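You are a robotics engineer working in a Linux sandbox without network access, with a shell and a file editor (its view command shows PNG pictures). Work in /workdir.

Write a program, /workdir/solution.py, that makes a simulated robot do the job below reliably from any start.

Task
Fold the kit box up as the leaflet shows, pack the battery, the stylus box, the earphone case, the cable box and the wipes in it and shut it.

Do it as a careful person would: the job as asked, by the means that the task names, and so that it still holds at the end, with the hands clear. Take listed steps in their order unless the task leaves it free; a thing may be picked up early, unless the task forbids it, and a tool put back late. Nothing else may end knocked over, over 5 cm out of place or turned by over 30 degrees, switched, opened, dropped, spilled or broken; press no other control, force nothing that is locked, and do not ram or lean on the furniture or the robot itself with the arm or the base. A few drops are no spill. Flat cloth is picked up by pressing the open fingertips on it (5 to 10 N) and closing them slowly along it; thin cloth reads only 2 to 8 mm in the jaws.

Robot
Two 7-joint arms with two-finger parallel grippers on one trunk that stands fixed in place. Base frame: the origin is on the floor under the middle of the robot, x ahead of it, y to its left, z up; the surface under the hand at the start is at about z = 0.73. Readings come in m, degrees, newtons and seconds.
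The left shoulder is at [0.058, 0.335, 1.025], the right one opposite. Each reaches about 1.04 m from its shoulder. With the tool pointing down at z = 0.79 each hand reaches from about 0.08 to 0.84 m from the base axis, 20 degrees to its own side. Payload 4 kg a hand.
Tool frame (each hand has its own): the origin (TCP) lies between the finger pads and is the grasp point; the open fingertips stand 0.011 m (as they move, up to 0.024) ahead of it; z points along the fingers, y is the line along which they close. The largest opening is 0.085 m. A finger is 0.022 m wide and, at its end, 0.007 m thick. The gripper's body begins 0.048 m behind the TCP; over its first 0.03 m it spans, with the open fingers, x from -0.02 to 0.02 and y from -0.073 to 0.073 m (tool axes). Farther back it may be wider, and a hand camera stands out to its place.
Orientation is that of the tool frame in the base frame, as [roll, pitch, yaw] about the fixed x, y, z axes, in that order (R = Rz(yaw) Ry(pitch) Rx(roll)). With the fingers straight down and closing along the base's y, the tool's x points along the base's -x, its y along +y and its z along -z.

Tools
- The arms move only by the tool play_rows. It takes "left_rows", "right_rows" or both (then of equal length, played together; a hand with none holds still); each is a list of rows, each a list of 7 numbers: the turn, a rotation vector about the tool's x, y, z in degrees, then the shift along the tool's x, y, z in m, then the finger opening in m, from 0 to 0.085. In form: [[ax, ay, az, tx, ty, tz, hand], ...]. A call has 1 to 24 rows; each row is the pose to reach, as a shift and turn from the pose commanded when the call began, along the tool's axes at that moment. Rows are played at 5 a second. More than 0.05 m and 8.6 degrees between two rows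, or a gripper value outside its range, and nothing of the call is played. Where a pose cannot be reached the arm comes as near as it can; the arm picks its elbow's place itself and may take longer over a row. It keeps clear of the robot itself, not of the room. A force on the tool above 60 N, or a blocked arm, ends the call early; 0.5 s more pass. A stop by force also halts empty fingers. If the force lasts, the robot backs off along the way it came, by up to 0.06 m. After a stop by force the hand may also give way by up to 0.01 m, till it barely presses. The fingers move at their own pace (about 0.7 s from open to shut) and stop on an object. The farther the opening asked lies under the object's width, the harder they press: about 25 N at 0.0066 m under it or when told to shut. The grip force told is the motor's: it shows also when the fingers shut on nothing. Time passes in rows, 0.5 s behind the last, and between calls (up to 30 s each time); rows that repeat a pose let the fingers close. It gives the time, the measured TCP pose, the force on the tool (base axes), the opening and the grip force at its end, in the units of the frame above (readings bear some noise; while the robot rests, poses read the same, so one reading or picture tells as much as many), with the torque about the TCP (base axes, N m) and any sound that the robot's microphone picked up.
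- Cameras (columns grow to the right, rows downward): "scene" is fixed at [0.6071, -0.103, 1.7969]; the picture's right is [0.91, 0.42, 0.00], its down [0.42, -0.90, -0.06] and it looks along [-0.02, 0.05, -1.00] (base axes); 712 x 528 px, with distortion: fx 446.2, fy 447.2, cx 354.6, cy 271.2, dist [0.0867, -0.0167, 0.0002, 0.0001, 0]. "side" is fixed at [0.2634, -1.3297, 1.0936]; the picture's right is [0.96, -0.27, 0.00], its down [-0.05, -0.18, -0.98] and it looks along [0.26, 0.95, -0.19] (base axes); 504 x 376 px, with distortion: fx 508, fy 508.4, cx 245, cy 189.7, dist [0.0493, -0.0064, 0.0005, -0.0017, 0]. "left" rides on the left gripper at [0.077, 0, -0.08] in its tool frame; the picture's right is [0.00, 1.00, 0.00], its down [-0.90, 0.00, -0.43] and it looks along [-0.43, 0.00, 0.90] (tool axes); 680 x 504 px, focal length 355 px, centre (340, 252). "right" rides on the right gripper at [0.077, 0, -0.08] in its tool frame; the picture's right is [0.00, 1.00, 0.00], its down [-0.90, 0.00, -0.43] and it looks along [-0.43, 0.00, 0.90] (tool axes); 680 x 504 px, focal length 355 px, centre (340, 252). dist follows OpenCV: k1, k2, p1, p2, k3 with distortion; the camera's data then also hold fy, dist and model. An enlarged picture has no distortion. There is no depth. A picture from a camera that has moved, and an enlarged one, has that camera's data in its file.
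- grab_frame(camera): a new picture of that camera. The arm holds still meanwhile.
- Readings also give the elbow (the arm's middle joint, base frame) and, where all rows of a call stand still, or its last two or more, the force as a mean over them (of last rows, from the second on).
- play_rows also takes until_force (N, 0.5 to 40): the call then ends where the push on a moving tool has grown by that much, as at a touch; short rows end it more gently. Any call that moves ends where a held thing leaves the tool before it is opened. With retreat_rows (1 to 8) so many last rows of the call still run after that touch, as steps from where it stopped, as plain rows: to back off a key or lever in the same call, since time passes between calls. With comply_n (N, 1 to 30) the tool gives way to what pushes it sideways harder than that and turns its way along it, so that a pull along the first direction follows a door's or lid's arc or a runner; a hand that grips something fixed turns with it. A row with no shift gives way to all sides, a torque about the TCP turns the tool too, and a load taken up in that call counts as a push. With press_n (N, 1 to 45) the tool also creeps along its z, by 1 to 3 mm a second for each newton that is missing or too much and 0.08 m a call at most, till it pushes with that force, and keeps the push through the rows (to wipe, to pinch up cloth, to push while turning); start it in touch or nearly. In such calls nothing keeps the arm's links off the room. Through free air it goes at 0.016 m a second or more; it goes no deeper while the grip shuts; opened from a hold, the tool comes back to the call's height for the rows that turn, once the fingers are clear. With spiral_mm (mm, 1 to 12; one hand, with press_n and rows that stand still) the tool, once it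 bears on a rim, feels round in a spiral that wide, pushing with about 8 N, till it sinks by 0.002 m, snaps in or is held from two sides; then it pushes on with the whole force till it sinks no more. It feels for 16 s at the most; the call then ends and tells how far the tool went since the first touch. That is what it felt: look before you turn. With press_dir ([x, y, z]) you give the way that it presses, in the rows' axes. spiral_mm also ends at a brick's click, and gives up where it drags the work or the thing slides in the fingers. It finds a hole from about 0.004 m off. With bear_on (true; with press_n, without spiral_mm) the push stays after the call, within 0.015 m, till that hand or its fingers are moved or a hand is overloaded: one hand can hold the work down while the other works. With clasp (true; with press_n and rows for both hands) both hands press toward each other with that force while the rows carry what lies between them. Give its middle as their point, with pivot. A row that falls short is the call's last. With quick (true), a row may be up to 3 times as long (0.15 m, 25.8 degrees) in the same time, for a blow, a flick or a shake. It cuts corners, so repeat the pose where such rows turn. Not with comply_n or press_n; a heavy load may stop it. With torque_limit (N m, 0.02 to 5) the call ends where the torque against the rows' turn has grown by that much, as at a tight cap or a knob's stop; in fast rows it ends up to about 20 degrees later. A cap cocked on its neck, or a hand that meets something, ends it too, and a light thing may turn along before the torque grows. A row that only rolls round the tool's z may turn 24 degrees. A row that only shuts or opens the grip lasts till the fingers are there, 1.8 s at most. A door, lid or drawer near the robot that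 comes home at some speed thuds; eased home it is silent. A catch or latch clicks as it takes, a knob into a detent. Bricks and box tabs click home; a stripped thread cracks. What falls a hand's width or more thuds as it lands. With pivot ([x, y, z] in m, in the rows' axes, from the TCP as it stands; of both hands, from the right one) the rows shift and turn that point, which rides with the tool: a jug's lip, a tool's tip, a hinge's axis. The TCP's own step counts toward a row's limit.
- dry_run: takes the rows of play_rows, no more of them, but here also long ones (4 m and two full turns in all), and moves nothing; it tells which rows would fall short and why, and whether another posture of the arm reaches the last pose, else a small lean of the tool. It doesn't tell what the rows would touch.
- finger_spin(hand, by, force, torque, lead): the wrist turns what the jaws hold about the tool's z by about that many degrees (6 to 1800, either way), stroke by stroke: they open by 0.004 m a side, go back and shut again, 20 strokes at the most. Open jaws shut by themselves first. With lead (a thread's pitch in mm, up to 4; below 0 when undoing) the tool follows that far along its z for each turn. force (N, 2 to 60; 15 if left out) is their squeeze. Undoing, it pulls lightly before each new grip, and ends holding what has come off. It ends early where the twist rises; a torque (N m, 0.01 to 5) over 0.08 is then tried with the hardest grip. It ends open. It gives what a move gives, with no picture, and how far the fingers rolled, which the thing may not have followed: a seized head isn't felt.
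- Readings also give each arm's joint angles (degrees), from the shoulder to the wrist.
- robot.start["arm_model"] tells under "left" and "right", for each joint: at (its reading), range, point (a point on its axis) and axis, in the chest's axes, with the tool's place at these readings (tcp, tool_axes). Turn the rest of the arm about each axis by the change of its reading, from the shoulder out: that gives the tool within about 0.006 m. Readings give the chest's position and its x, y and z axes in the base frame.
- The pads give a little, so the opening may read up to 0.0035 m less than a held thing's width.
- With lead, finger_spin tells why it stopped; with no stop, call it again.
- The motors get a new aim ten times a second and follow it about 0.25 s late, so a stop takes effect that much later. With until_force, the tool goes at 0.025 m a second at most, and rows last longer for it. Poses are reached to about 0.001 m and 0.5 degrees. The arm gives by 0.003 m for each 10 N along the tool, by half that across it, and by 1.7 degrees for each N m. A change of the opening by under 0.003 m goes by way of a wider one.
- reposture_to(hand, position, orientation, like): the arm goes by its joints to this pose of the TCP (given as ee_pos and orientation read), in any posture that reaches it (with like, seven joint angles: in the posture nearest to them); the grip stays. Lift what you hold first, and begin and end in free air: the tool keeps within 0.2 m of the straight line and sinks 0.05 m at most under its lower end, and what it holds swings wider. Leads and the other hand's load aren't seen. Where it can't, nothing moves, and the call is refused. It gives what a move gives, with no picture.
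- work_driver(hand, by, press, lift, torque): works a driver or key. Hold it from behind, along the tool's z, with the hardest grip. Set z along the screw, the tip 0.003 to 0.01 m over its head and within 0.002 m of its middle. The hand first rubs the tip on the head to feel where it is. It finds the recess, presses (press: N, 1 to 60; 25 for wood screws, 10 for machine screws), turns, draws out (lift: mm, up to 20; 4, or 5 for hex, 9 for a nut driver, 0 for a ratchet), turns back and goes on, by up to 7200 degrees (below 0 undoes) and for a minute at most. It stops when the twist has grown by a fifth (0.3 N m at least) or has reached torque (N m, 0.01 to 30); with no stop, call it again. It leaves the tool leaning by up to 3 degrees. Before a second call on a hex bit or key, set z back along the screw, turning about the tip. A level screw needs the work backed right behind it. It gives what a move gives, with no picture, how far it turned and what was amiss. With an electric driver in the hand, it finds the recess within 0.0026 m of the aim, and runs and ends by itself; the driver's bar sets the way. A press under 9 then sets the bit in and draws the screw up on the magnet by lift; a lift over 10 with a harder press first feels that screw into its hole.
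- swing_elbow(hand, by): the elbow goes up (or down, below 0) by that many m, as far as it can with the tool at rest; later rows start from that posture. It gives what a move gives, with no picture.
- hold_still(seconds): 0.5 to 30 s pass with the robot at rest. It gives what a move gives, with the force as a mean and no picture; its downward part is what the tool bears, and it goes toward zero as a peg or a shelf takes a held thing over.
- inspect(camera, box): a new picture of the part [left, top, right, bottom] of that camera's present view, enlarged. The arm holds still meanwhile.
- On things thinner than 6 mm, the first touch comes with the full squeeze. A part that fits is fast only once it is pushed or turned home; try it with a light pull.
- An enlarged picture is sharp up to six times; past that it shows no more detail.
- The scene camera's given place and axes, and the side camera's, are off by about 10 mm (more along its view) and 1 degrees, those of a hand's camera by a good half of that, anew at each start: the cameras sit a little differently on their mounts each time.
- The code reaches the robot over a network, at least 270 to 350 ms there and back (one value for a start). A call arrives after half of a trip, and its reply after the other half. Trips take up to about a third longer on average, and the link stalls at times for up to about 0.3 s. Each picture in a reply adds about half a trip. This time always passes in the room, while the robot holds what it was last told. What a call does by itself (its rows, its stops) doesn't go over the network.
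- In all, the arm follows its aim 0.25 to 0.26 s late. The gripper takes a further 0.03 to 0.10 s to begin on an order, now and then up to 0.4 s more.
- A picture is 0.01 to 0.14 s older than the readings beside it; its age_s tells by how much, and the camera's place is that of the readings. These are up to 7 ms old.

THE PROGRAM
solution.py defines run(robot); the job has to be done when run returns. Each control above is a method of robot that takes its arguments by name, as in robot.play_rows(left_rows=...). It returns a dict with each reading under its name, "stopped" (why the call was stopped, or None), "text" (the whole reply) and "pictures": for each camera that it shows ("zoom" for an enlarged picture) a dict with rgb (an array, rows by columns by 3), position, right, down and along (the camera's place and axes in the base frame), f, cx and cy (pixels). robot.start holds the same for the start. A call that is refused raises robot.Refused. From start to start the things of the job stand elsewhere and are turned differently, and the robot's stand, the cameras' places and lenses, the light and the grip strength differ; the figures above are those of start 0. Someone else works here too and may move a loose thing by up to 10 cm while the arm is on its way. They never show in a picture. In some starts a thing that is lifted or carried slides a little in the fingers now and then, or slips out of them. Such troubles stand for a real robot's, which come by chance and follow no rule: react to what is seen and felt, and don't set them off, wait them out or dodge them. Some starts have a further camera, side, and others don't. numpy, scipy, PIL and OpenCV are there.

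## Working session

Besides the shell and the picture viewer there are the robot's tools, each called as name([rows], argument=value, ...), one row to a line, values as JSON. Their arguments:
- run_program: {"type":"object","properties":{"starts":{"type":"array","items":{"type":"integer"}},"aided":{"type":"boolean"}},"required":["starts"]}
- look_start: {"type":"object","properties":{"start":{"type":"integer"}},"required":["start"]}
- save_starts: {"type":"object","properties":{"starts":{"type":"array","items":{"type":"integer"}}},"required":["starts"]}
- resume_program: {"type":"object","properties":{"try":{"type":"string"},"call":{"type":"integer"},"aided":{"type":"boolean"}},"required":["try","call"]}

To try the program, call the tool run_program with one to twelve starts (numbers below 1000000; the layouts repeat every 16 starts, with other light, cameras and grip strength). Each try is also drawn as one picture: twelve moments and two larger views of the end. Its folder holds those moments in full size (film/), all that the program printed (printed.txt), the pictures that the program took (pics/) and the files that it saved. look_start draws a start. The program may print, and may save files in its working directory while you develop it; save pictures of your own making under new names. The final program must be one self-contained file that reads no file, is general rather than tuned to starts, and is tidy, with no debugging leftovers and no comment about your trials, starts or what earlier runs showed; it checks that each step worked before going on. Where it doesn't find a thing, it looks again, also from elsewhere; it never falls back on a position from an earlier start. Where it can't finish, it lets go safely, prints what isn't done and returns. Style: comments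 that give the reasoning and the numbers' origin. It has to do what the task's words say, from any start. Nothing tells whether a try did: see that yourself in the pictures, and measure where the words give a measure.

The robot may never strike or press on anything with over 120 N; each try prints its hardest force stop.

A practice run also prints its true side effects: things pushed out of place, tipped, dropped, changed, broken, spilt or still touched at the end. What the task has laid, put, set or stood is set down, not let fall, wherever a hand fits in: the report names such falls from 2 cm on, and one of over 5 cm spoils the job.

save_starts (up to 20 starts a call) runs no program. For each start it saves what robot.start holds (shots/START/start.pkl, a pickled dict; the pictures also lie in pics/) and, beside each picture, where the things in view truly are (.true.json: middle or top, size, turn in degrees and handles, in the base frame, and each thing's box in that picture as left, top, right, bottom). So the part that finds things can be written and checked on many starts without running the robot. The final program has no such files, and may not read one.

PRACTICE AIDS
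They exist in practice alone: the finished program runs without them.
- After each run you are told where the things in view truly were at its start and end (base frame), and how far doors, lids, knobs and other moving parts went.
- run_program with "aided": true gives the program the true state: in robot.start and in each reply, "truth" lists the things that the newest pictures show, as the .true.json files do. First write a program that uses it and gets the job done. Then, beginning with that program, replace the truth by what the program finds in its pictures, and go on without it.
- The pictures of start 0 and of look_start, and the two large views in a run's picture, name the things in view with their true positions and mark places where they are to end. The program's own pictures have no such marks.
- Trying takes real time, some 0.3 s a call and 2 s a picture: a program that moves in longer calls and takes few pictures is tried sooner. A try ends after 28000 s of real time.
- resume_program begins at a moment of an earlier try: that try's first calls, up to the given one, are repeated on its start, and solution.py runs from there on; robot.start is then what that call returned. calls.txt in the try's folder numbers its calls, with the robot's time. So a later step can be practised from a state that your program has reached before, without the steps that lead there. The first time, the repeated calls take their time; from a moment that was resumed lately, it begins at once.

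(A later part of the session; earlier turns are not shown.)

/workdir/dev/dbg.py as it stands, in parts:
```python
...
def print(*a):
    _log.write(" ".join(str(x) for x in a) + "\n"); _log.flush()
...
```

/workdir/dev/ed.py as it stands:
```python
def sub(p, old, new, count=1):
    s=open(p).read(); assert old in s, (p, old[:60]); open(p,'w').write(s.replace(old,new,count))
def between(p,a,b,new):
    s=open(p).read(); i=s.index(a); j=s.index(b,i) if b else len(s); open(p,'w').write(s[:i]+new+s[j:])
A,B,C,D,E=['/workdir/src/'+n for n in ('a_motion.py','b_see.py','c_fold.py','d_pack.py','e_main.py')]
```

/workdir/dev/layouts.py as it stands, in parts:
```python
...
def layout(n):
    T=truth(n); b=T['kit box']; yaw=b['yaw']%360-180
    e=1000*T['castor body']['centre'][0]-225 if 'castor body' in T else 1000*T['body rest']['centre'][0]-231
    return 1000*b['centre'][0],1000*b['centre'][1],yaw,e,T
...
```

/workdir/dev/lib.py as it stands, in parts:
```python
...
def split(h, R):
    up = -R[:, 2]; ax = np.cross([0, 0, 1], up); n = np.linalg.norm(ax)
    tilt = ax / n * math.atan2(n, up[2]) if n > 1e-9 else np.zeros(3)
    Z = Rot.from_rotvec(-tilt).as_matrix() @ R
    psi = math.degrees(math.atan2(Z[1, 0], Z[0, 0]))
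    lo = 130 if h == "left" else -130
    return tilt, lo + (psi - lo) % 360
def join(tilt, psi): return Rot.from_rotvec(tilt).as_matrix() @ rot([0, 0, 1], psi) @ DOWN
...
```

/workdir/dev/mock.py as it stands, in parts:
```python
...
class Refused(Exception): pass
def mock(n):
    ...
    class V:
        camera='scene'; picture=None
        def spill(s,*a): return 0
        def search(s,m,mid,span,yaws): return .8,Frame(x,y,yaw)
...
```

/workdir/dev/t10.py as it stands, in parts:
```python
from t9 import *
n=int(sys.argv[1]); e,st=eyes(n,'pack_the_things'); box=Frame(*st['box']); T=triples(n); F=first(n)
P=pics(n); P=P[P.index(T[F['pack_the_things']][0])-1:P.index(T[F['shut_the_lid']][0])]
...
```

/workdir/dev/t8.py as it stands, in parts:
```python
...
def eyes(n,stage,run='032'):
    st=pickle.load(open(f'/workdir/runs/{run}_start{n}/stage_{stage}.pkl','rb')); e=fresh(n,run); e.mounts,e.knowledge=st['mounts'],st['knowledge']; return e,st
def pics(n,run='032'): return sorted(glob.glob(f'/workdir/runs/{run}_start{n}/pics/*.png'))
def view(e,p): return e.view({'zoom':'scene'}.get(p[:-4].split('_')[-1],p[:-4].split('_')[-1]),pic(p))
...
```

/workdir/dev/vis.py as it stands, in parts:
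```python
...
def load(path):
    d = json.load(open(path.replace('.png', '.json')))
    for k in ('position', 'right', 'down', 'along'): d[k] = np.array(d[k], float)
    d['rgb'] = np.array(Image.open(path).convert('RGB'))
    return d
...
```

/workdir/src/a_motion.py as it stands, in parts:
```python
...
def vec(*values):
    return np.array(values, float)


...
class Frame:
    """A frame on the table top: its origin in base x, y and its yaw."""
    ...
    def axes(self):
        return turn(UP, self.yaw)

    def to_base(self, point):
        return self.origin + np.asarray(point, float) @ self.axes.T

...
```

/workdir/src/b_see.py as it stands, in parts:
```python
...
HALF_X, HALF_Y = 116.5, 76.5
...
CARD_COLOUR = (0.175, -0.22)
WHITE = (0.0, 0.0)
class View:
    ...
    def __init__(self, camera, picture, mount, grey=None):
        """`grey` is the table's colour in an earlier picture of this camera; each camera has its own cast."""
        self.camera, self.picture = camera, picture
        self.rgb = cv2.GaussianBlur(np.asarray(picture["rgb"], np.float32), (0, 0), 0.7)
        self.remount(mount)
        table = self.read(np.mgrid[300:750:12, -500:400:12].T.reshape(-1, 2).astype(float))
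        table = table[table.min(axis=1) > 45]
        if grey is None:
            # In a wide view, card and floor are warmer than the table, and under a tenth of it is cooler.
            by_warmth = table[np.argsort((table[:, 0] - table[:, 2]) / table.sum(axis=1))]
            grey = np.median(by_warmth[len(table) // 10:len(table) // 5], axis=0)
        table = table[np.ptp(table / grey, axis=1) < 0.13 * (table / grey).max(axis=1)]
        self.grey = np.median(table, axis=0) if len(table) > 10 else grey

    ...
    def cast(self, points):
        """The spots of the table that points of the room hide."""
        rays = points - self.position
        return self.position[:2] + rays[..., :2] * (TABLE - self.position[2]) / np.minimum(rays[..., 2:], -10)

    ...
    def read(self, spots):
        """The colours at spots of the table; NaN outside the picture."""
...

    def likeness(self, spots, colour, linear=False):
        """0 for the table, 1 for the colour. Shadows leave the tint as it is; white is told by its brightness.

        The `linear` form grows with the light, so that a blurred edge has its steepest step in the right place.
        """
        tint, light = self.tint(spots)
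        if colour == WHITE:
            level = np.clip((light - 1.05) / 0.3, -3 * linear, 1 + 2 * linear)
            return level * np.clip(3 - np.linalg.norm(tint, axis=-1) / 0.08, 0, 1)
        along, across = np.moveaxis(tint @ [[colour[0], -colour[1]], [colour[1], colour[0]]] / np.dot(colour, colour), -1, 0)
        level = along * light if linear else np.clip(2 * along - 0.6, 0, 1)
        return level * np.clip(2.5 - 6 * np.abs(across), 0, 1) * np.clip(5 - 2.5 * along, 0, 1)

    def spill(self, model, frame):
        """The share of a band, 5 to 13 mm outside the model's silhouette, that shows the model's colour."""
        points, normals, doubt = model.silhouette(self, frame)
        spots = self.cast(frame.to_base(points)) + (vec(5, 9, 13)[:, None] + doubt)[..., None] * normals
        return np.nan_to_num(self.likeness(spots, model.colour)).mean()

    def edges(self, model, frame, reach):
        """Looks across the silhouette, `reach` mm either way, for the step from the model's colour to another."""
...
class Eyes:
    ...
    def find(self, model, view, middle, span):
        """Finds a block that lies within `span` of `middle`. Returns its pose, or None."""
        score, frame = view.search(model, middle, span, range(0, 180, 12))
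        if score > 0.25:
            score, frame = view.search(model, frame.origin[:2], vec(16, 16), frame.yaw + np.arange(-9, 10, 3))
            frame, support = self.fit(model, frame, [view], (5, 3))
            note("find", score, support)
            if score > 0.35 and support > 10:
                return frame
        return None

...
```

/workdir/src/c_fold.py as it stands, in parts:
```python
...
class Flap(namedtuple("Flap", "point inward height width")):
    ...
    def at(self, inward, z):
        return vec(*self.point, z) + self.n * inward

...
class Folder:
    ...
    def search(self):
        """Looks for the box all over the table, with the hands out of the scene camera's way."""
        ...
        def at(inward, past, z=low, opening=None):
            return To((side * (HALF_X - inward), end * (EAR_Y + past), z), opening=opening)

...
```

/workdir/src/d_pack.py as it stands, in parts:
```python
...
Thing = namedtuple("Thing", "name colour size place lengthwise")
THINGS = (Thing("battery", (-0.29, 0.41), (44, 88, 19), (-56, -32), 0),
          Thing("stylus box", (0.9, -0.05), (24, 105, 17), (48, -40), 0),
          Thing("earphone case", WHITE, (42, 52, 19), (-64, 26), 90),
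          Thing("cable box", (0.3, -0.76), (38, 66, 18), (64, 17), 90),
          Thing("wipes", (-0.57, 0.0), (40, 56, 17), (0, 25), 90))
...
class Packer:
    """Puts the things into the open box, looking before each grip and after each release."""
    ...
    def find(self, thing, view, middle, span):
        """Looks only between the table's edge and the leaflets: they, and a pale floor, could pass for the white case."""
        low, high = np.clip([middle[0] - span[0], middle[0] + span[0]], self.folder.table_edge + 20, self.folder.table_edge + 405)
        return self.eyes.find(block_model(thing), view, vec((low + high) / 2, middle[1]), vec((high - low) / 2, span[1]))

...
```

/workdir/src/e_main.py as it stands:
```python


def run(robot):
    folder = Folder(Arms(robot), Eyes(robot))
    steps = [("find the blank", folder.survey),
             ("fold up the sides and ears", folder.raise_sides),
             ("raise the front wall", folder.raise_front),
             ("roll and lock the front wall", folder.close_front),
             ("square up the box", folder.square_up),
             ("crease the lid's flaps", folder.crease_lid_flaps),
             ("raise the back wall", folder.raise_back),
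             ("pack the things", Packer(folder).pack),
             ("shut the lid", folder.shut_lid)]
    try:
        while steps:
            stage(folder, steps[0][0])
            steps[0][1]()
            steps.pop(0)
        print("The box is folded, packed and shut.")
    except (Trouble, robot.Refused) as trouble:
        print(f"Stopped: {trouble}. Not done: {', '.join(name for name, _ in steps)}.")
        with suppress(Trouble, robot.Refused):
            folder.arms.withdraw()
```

View /workdir/tmp.png

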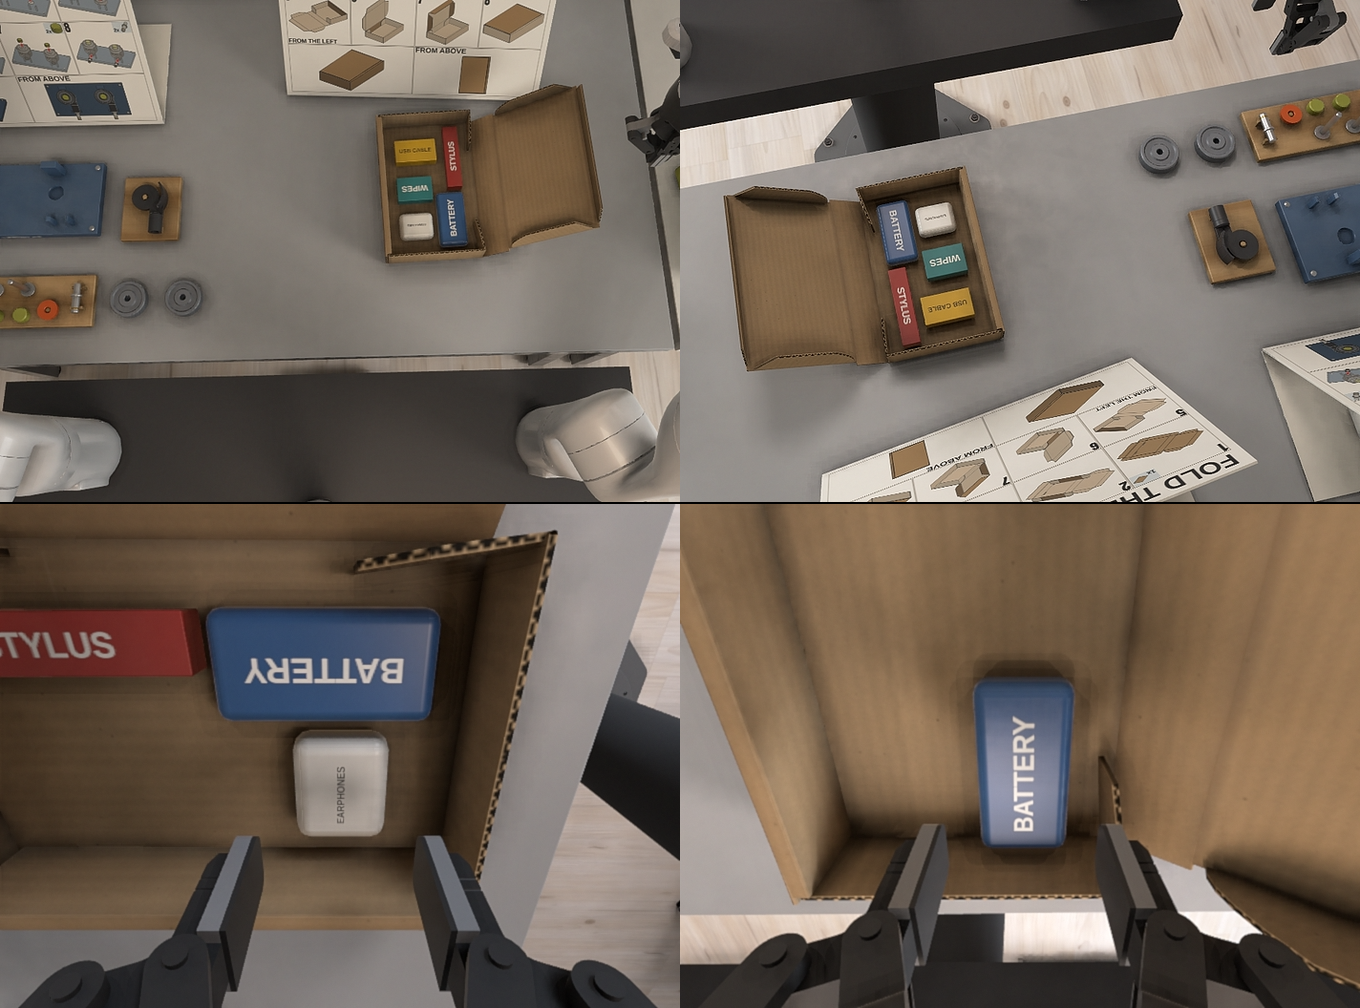

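```bash
cd /workdir && ls runs/042_start138/pics | tail -6; cat runs/042_start138/pics/333_left.json | head -c 600; echo; cat runs/042_start138/printed.txt | head; sed -n '/== pack/,$p' runs/042_start22/log.txt | tail -42 | head -28 | cut -c1-100; cat dev/layouts.py
```

```text
327_left.json
327_left.png
330_zoom.json
330_zoom.png
333_left.json
333_left.png
{"position": [0.4791, -0.116, 0.895], "right": [-0.0108, -0.9999, -0.0016], "down": [-0.9005, 0.0089, 0.4346], "along": [-0.4346, 0.0061, -0.9006], "f": 355.3, "cx": 340.0, "cy": 252.0, "age_s": 0.05}
  # measure 93.40 0.00 0.15 -0.24 -0.10
     measured err [0.3 0.6] -0.0 at [479.   2.] 0.8
  # lies stylus box 50.25 -41.01 0.37
  # lies earphone case -66.20 23.05 -2.69
  # lies cable box 62.12 13.74 0.31
  # lies wipes -0.92 23.66 0.14
  # find 0.41 0.00
  # find 0.74 18.69
  # find 0.62 42.86
  # find 0.66 66.47
  # find 0.58 74.45
  # find 0.32 2.58
  # find 0.37 24.27
  # plan battery left -90.41 -179.20 0
  # find 0.36 38.18
     battery err [-160.1 -573.8] -89.0 z 0.742 tilt 0
grip l [112.6 538.6  15.9] F [-0.3 -0.8  0.5] w34.6  t538
  # aim 113.93 539.93
  # find 0.35 38.44
     battery err [-160.1 -574.1] -89.1 z 0.742 tilt 0
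  # plan battery left -89.94 -179.20 0
  # find 0.36 38.47
     battery err [-160.1 -573.8] -89.1 z 0.742 tilt 0
grip l [113.1 557.3  16. ] F [-0.2  0.1  0.5] w35.3  t549
  # aim 114.17 557.53
  # find 0.35 38.55
     battery err [-159.9 -573.3] -89.1 z 0.742 tilt 0
  # plan battery left -89.94 -179.20 0
import json,glob,numpy as np
def truth(n):
    out={}
    for f in sorted(glob.glob(f'shots/{n}/pics/*.true.json')):
        d=json.load(open(f)); d=d if isinstance(d,list) else d.get('things')
        for t in d: out.setdefault(t['name'],t)
    return out
def layout(n):
    T=truth(n); b=T['kit box']; yaw=b['yaw']%360-180
    e=1000*T['castor body']['centre'][0]-225 if 'castor body' in T else 1000*T['body rest']['centre'][0]-231
    return 1000*b['centre'][0],1000*b['centre'][1],yaw,e,T
if __name__=='__main__':
  for n in range(16):
    x,y,yaw,e,T=layout(n); c,s=np.cos(np.radians(yaw)),np.sin(np.radians(yaw))
    it=[]
    for k in ('battery','stylus box','earphone case','cable box','wipes'):
        if k in T:
            p=1000*np.array(T[k]['centre'][:2])-(x,y); it.append('%s(%4.0f,%4.0f)'%(k[0],p@(c,s),p@(-s,c)))
    print('%2d x%4.0f y%5.0f yaw%4.0f edge%4.0f (+%3.0f)'%(n,x,y,yaw,e,x-e),' '.join(it))
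```

```bash
cd /workdir/dev && cat > mkset.py <<'EOF'
from t8 import *
import os, re, layouts
os.chdir('/workdir'); L={n:layouts.layout(n) for n in range(16)}
cases=[]
for d in sorted(glob.glob('runs/03[248]_*')+glob.glob('runs/04[2-9]_*')+glob.glob('runs/05*')):
    if not os.path.exists(d+'/stage_pack_the_things.pkl') or not os.path.exists(d+'/pics/000_scene.png'): continue
    run,n=d[5:8],int(d.split('start')[1]); st=pickle.load(open(d+'/stage_pack_the_things.pkl','rb'))
    log=open(d+'/log.txt').read().split('== pack')[1].split('== shut')[0]
    P=pics(n,run); k=[p[:-4].split('_')[-1] for p in P]
    # the pack stage begins with zoom, zoom, left, right after the 'rest' zoom
    idx=[i for i in range(len(P)-4) if k[i:i+4]==['zoom','zoom','left','right'] and k[i+4] in('left','right')]
    nb=len(re.findall('# measure',open(d+'/log.txt').read().split('== pack')[0]))
    tri=[i for i in range(len(P)-2) if k[i:i+3]==['zoom','left','right']]
    i=tri[nb]-1
    m=re.search(r'measured err.* at \[ *([-\d.]+) +([-\d.]+) *\] ([-\d.]+)',log); box=Frame(*map(float,m.groups()))
    T=L[n%16][4]; at={t.name:(*(1000*np.array(T[t.name]['centre'][:2])),T[t.name]['yaw']+90) for t in THINGS if t.name in T}
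    add=lambda p,t,pose,tag:cases.append(dict(run=run,n=n,pic=p,name=t,pose=pose,tag=tag,edge=st['edge'],box=(*box.origin[:2],box.yaw)))
    for t in at: add(P[i],t,at[t],'over')
    j=i+4; groups=log.split('# plan ')[1:]; ok=True
    for t,g in zip(THINGS,groups):
        if not g.startswith(t.name) or 'held' not in g or 'down' not in g: ok=False; break
        place=(*box.to_base((*t.place,0))[:2],box.yaw+t.lengthwise)
        if t.name in at: add(P[j],t.name,at[t.name],'table')
        add(P[j+1],t.name,None,'held'); add(P[j+2],t.name,place,'box'); j+=3
        if 'lies' not in g: ok=False
        if not ok:
            if k[j]=='zoom': add(P[j],t.name,place,'overbox')
            break
    if ok and len(groups)>=5 and j<len(P) and k[j]=='zoom':
        for t in THINGS: add(P[j],t.name,(*box.to_base((*t.place,0))[:2],box.yaw+t.lengthwise),'overbox')
pickle.dump(cases,open('dev/cases.pkl','wb'))
import collections; print(collections.Counter(c['tag'] for c in cases), len({(c['run'],c['n']) for c in cases}))
EOF
python3 mkset.py; cat > t15.py <<'EOF'
from t8 import *
from functools import lru_cache
cases=pickle.load(open('/workdir/dev/cases.pkl','rb')); TH={t.name:t for t in THINGS}
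@lru_cache(4)
def E(run,n): return eyes(n,'pack_the_things',run)[0]
@lru_cache(4)
def V(run,n,p): return view(E(run,n),p)
if __name__=='__main__':
    im=np.full((900,1400,3),255,np.uint8); col={'battery':(0,0,255),'stylus box':(255,0,0),'earphone case':(120,120,120),'cable box':(220,170,0),'wipes':(0,160,140)}
    px=lambda t:(int(450+t[0]*350),int(400-t[1]*350)); W=[]
    for c in cases:
        if c['pose'] is None: continue
        v=V(c['run'],c['n'],c['pic']); t=TH[c['name']]; f=Frame(*c['pose']); w,l,h=t.size
        g=np.array([(x*l*.36,y*w*.33,h) for x in np.linspace(-1,1,7) for y in np.linspace(-1,1,5)])
        tint,light=v.tint(v.cast(f.to_base(g)))
        for a in tint[~np.isnan(light)]: cv2.circle(im,px(a),1,col[t.name],-1)
        if t.colour==WHITE:
            W.append((c['tag'],c['n'],np.nanmedian(light),*np.nanmedian(tint,axis=0)))
        if c['tag'] in('box','overbox'):
            b=Frame(*c['box']); tint,light=v.tint(v.cast(b.to_base(np.array([(x,-68,3) for x in range(-50,51,10)]+[(x,66,3) for x in range(-40,41,20)]))))
            for a in tint[~np.isnan(light)]: cv2.circle(im,px(a),1,(120,60,0),-1)
    for k in np.arange(-1,2.1,.5): cv2.putText(im,'%.1f'%k,px((k,0)),0,.4,(0,0,0)); cv2.putText(im,'%.1f'%k,px((0,k)),0,.4,(0,0,0))
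    cv2.imwrite('/workdir/tmp.png',im[:,:1150,::-1])
    for tag in ('over','table','box','overbox'): print(tag,' '.join('%.2f(%.2f,%.2f)'%w[2:] for w in W if w[0]==tag))
EOF
python3 t15.py
```

```text
Counter({'over': 120, 'table': 89, 'held': 89, 'box': 89, 'overbox': 80}) 24
over 1.42(0.01,-0.04) 1.48(0.02,-0.04) 1.52(0.02,-0.04) 1.50(0.01,-0.04) 1.47(0.02,-0.04) 1.46(0.01,-0.04) 1.54(0.02,-0.04) 1.55(0.01,-0.04) 1.48(0.02,-0.04) 1.44(0.01,-0.03) 1.48(0.01,-0.04) 1.51(0.00,-0.03) 1.52(0.01,-0.03) 1.48(0.02,-0.04) 1.41(0.01,-0.04) 1.47(0.01,-0.03) 1.48(0.02,-0.04) 1.51(0.01,-0.03) 1.46(0.01,-0.03) 1.46(0.01,-0.03) 1.49(0.02,-0.04) 1.52(0.02,-0.04) 1.41(0.01,-0.04) 1.40(0.01,-0.04)
table 1.54(0.01,-0.04) 1.57(0.01,-0.03) 1.53(0.02,-0.03) 1.38(0.02,-0.04) 1.45(0.01,-0.03) 1.41(0.01,-0.03) 1.34(0.01,-0.04) 1.51(-0.00,-0.02) 1.36(0.01,-0.04) 1.48(0.01,-0.03) 1.38(0.01,-0.04) 1.43(0.02,-0.04) 1.38(0.01,-0.03) 1.38(0.02,-0.04) 1.49(0.03,-0.04) 1.35(0.01,-0.03) 1.40(0.01,-0.04)
box 1.29(0.03,-0.06) 1.25(0.03,-0.05) 1.34(0.03,-0.05) 1.33(0.03,-0.05) 1.26(0.02,-0.05) 1.31(0.03,-0.05) 1.27(0.02,-0.05) 1.27(0.02,-0.06) 1.37(0.02,-0.06) 1.31(0.03,-0.05) 1.10(0.01,-0.03) 1.42(0.03,-0.05) 1.37(0.01,-0.04) 1.28(0.02,-0.04) 1.44(0.03,-0.04) 1.39(0.02,-0.05) 1.17(0.02,-0.04)
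overbox 1.39(0.02,-0.05) 1.43(0.02,-0.04) 1.43(0.02,-0.04) 1.42(0.02,-0.05) 1.38(0.02,-0.05) 1.37(0.02,-0.03) 1.43(0.02,-0.04) 1.34(0.02,-0.04) 1.45(0.02,-0.04) 1.36(0.02,-0.05) 1.46(0.02,-0.04) 1.42(0.03,-0.05) 1.40(0.02,-0.05) 1.38(0.03,-0.05) 1.35(0.02,-0.05) 1.40(0.01,-0.03)
```

View /workdir/tmp.png

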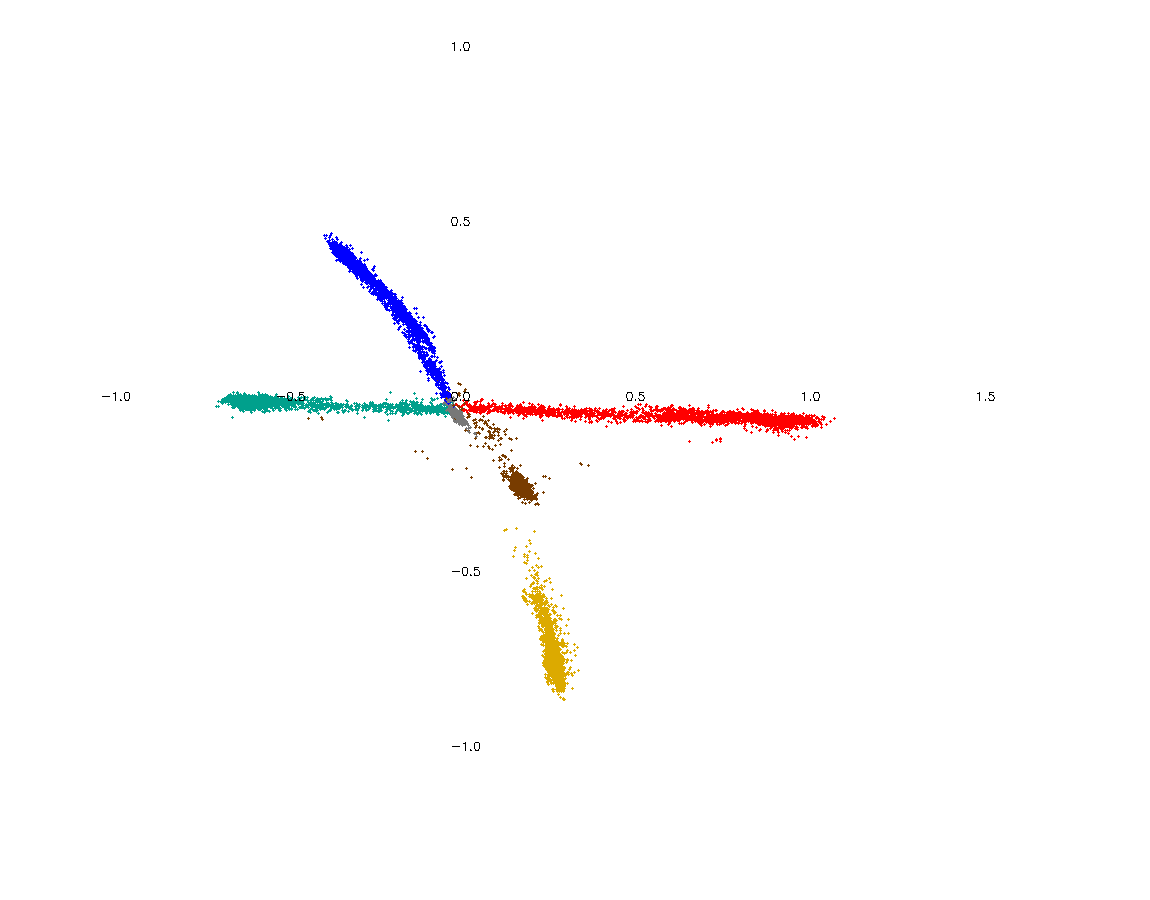

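```bash
cd /workdir && cp -r src dev/src_ctx7 && cat > /tmp/e.py <<'EOF'
import sys; sys.path.insert(0,'/workdir/dev')
from ed import *
between(B, '    def likeness(', '    def spill(', '''    def likeness(self, spots, colour, linear=False):
        """0 for the table, 1 for the colour. Shadows leave the tint as it is; white is told by its brightness.

        The `linear` form grows with the light, so that a blurred edge has its steepest step in the right place.
        """
        tint, light = self.tint(spots)
        if colour == WHITE:
            if self.box:
                # Between the walls and under a hand there is up to a third less light, and no table to mistake for white.
                inside = (np.abs((spots - self.box.origin[:2]) @ self.box.axes[:2, :2]) < (HALF_X, HALF_Y)).all(axis=-1)
                light = light * (1 + 0.45 * inside)
            level = np.clip((light - 1.05) / 0.3, -3 * linear, 1 + 2 * linear)
            return level * np.clip(3 - np.linalg.norm(tint, axis=-1) / 0.08, 0, 1)
        along, across = np.moveaxis(tint @ [[colour[0], -colour[1]], [colour[1], colour[0]]] / np.dot(colour, colour), -1, 0)
        # Card is what is left between grey and the stronger red and yellow of the things.
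        along = along * np.clip(5 - 2.5 * along, 0, 1) if colour == CARD_COLOUR else np.minimum(along, 1.3)
        level = along * light if linear else np.clip(2 * along - 0.6, 0, 1)
        return level * np.clip(2.5 - 6 * np.abs(across), 0, 1)

''')
sub(B, "        self.camera, self.picture = camera, picture\n", "        self.camera, self.picture, self.box = camera, picture, None\n")
sub(B, '''            note("find", score, support)
            if score > 0.35 and support > 10:
''', '''            note("find", score, support, view.spill(model, frame))
            if score > 0.4 and view.spill(model, frame) < 0.2:
''')
sub(D, "(-0.29, 0.41)", "(-0.14, 0.22)")
sub(D, '''        low, high = np.clip(''', '''        view.box = self.folder.box
        low, high = np.clip(''')
EOF
python3 /tmp/e.py; cd dev; cat > t16.py <<'EOF'
from t15 import *
import copy, types
def px(v,P):
    x,y,z=((P-v.position)@v.axes.T).T; x,y=x/z,y/z; k1,k2=v.picture.get('dist',np.zeros(5))[:2]; r=x*x+y*y; s=1+k1*r+k2*r*r
    return np.c_[v.picture['f']*x*s+v.picture['cx'],v.picture.get('fy',v.picture['f'])*y*s+v.picture['cy']]
res=[]; last=[]
note=lambda *a:last.append(a)
import S; S.note=note
for c in cases:
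    if c['pose'] is None or hash((c['n'],int(c['run'])))%2!=int(sys.argv[1]) or (len(sys.argv)>2 and c['name'][0] not in sys.argv[2]): continue
    v=V(c['run'],c['n'],c['pic']); t=TH[c['name']]; f=Frame(*c['pose']); box=Frame(*c['box'])
    p=Packer(types.SimpleNamespace(arms=None,eyes=E(c['run'],c['n']),box=box,table_edge=c['edge']))
    mid,span=(vec(c['edge']+205,box.origin[1]+200),(205,360)) if 'over' in c['tag'] else (f.origin[:2]+(5,-7),(130,130))
    last.clear(); g=p.find(t,v,mid,span); a=last[-1][1:] if last else (0,0,0)
    err=(np.linalg.norm(g.origin-f.origin),abs((g.yaw-f.yaw+90)%180-90)) if g else (99,99)
    w,l,h=t.size; u=copy.copy(v); m=np.zeros(v.rgb.shape[:2],np.uint8)
    cv2.fillConvexPoly(m,cv2.convexHull(px(v,f.to_base([(x*(l/2+6),y*(w/2+6),z) for x in(-1,1) for y in(-1,1) for z in(0,h+4)])).astype(np.int32)),255)
    u.rgb=v.rgb.copy(); u.rgb[m>0]=v.grey*((.62,.5,.38) if 'box' in c['tag'] else 1)
    last.clear(); g=p.find(t,u,mid,span); b=last[-1][1:] if last else (0,0,0)
    res.append((c['name'],c['tag'],c['run'],c['n'],*a,*err,*b,g is not None))
pickle.dump(res,open('/tmp/r%s.pkl'%sys.argv[1],'wb'))
EOF
cat > t17.py <<'EOF'
import pickle,numpy as np
R=pickle.load(open('/tmp/r0.pkl','rb'))+pickle.load(open('/tmp/r1.pkl','rb'))
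for name in sorted({r[0] for r in R}):
    for tag in ('over','table','box','overbox'):
        X=np.array([r[4:] for r in R if r[:2]==(name,tag)],float)
        print('%-14s%-8s n%d score %.2f/%.2f sup %.0f spill %.2f err %.1f/%.1f yaw %.1f | false max %.2f found %d'%(name,tag,len(X),X[:,0].min(),np.median(X[:,0]),X[:,1].min(),X[:,2].max(),np.median(X[:,3]),X[:,3].max(),X[:,4].max(),X[:,5].max(),X[:,8].sum()))
for r in R:
    if r[7]>9 or r[12] or r[4]<.5: print(r[:4],np.round(r[4:],2).tolist())
EOF
export OMP_NUM_THREADS=1 OPENBLAS_NUM_THREADS=1; time (python3 t16.py 0 & python3 t16.py 1; wait); python3 t17.py
```

```text
battery       over     n24 score 0.85/0.89 sup 53 spill 0.00 err 0.9/2.2 yaw 0.9 | false max 0.71 found 3
battery       table    n23 score 0.82/0.85 sup 50 spill 0.00 err 2.9/5.2 yaw 1.2 | false max 0.00 found 0
battery       box      n23 score 0.70/0.81 sup 43 spill 0.00 err 1.6/4.9 yaw 0.9 | false max 0.00 found 0
battery       overbox  n18 score 0.81/0.85 sup 32 spill 0.00 err 3.7/7.7 yaw 0.9 | false max 0.66 found 1
cable box     over     n24 score 0.97/0.98 sup 61 spill 0.01 err 1.1/2.6 yaw 0.7 | false max 0.26 found 0
cable box     table    n16 score 0.83/0.97 sup 39 spill 0.00 err 1.7/2.8 yaw 0.8 | false max 0.00 found 0
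cable box     box      n16 score 0.71/0.78 sup 28 spill 0.24 err 2.3/99.0 yaw 99.0 | false max 0.26 found 0
cable box     overbox  n15 score 0.67/0.78 sup 46 spill 0.21 err 2.5/99.0 yaw 99.0 | false max 0.26 found 0
earphone case over     n24 score 0.76/0.82 sup 28 spill 0.00 err 1.1/15.4 yaw 7.7 | false max 0.68 found 2
earphone case table    n17 score 0.64/0.74 sup 57 spill 0.05 err 2.4/15.5 yaw 7.5 | false max 0.34 found 0
earphone case box      n17 score 0.82/0.88 sup 36 spill 0.00 err 3.2/6.3 yaw 1.3 | false max 0.55 found 3
earphone case overbox  n16 score 0.82/0.88 sup 38 spill 0.00 err 2.5/9.0 yaw 1.4 | false max 0.65 found 0
stylus box    over     n24 score 0.75/0.82 sup 19 spill 0.00 err 1.0/2.2 yaw 0.5 | false max 0.00 found 0
stylus box    table    n18 score 0.77/0.83 sup 18 spill 0.00 err 1.3/3.9 yaw 0.6 | false max 0.00 found 0
stylus box    box      n18 score 0.63/0.72 sup 24 spill 0.01 err 1.5/3.4 yaw 0.5 | false max 0.00 found 0
stylus box    overbox  n16 score 0.73/0.81 sup -0 spill 0.01 err 2.7/6.0 yaw 0.4 | false max 0.00 found 0
wipes         over     n24 score 0.75/0.81 sup 46 spill 0.00 err 1.1/13.0 yaw 9.5 | false max 0.00 found 0
wipes         table    n15 score 0.59/0.84 sup 42 spill 0.00 err 1.4/13.1 yaw 9.7 | false max 0.00 found 0
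wipes         box      n15 score 0.78/0.81 sup 31 spill 0.00 err 1.5/4.3 yaw 0.7 | false max 0.00 found 0
wipes         overbox  n15 score 0.72/0.79 sup 53 spill 0.00 err 2.5/4.7 yaw 1.1 | false max 0.00 found 0
('battery', 'over', '034', 16) [0.91, 52.8, 0.0, 0.37, 0.86, 0.42, -0.0, 0.2, 1.0]
('earphone case', 'box', '034', 16) [0.86, 55.14, 0.0, 1.89, 0.06, 0.49, 2.69, 0.18, 1.0]
('cable box', 'box', '034', 16) [0.73, 48.8, 0.22, 99.0, 99.0, 0.0, 0.0, 0.0, 0.0]
('earphone case', 'box', '034', 26) [0.89, 45.86, 0.0, 1.87, 0.13, 0.55, 4.5, 0.14, 1.0]
('cable box', 'overbox', '034', 26) [0.72, 60.32, 0.21, 99.0, 99.0, 0.0, 0.0, 0.0, 0.0]
('wipes', 'over', '038', 30) [0.81, 48.1, 0.0, 13.02, 9.48, 0.0, 0.0, 0.0, 0.0]
('cable box', 'box', '038', 30) [0.74, 36.92, 0.22, 99.0, 99.0, 0.0, 0.0, 0.0, 0.0]
('wipes', 'table', '038', 30) [0.59, 41.97, 0.0, 13.14, 9.71, 0.0, 0.0, 0.0, 0.0]
('earphone case', 'box', '042', 122) [0.88, 60.2, 0.0, 3.54, 0.93, 0.51, 6.12, 0.11, 1.0]
('cable box', 'box', '042', 19) [0.71, 29.56, 0.23, 99.0, 99.0, 0.0, 0.0, 0.0, 0.0]
('cable box', 'box', '042', 22) [0.73, 29.96, 0.22, 99.0, 99.0, 0.0, 0.0, 0.0, 0.0]
('earphone case', 'over', '034', 21) [0.88, 85.24, 0.0, 0.86, 0.26, 0.61, 21.25, 0.18, 1.0]
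('cable box', 'box', '038', 18) [0.73, 32.49, 0.24, 99.0, 99.0, 0.0, 0.0, 0.0, 0.0]
('battery', 'overbox', '038', 31) [0.81, 75.68, 0.0, 3.86, 0.36, 0.56, 7.2, 0.0, 1.0]
('earphone case', 'overbox', '038', 31) [0.84, 49.09, 0.0, 9.02, 1.2, 0.54, 36.3, 0.35, 0.0]
('battery', 'over', '042', 124) [0.88, 71.89, 0.0, 0.89, 0.06, 0.68, 32.5, 0.16, 1.0]
('battery', 'over', '042', 20) [0.89, 57.36, 0.0, 2.21, 0.25, 0.71, 36.83, 0.08, 1.0]
('earphone case', 'over', '042', 21) [0.88, 85.17, 0.0, 0.98, 0.5, 0.61, 21.16, 0.17, 1.0]
('earphone case', 'over', '042', 27) [0.78, 61.13, 0.0, 15.36, 7.73, 0.59, 8.76, 0.28, 0.0]
('earphone case', 'table', '042', 27) [0.84, 64.47, 0.02, 15.54, 7.54, 0.0, 0.0, 0.0, 0.0]
real	0m29.722s
user	0m56.903s
sys	0m0.534s
```

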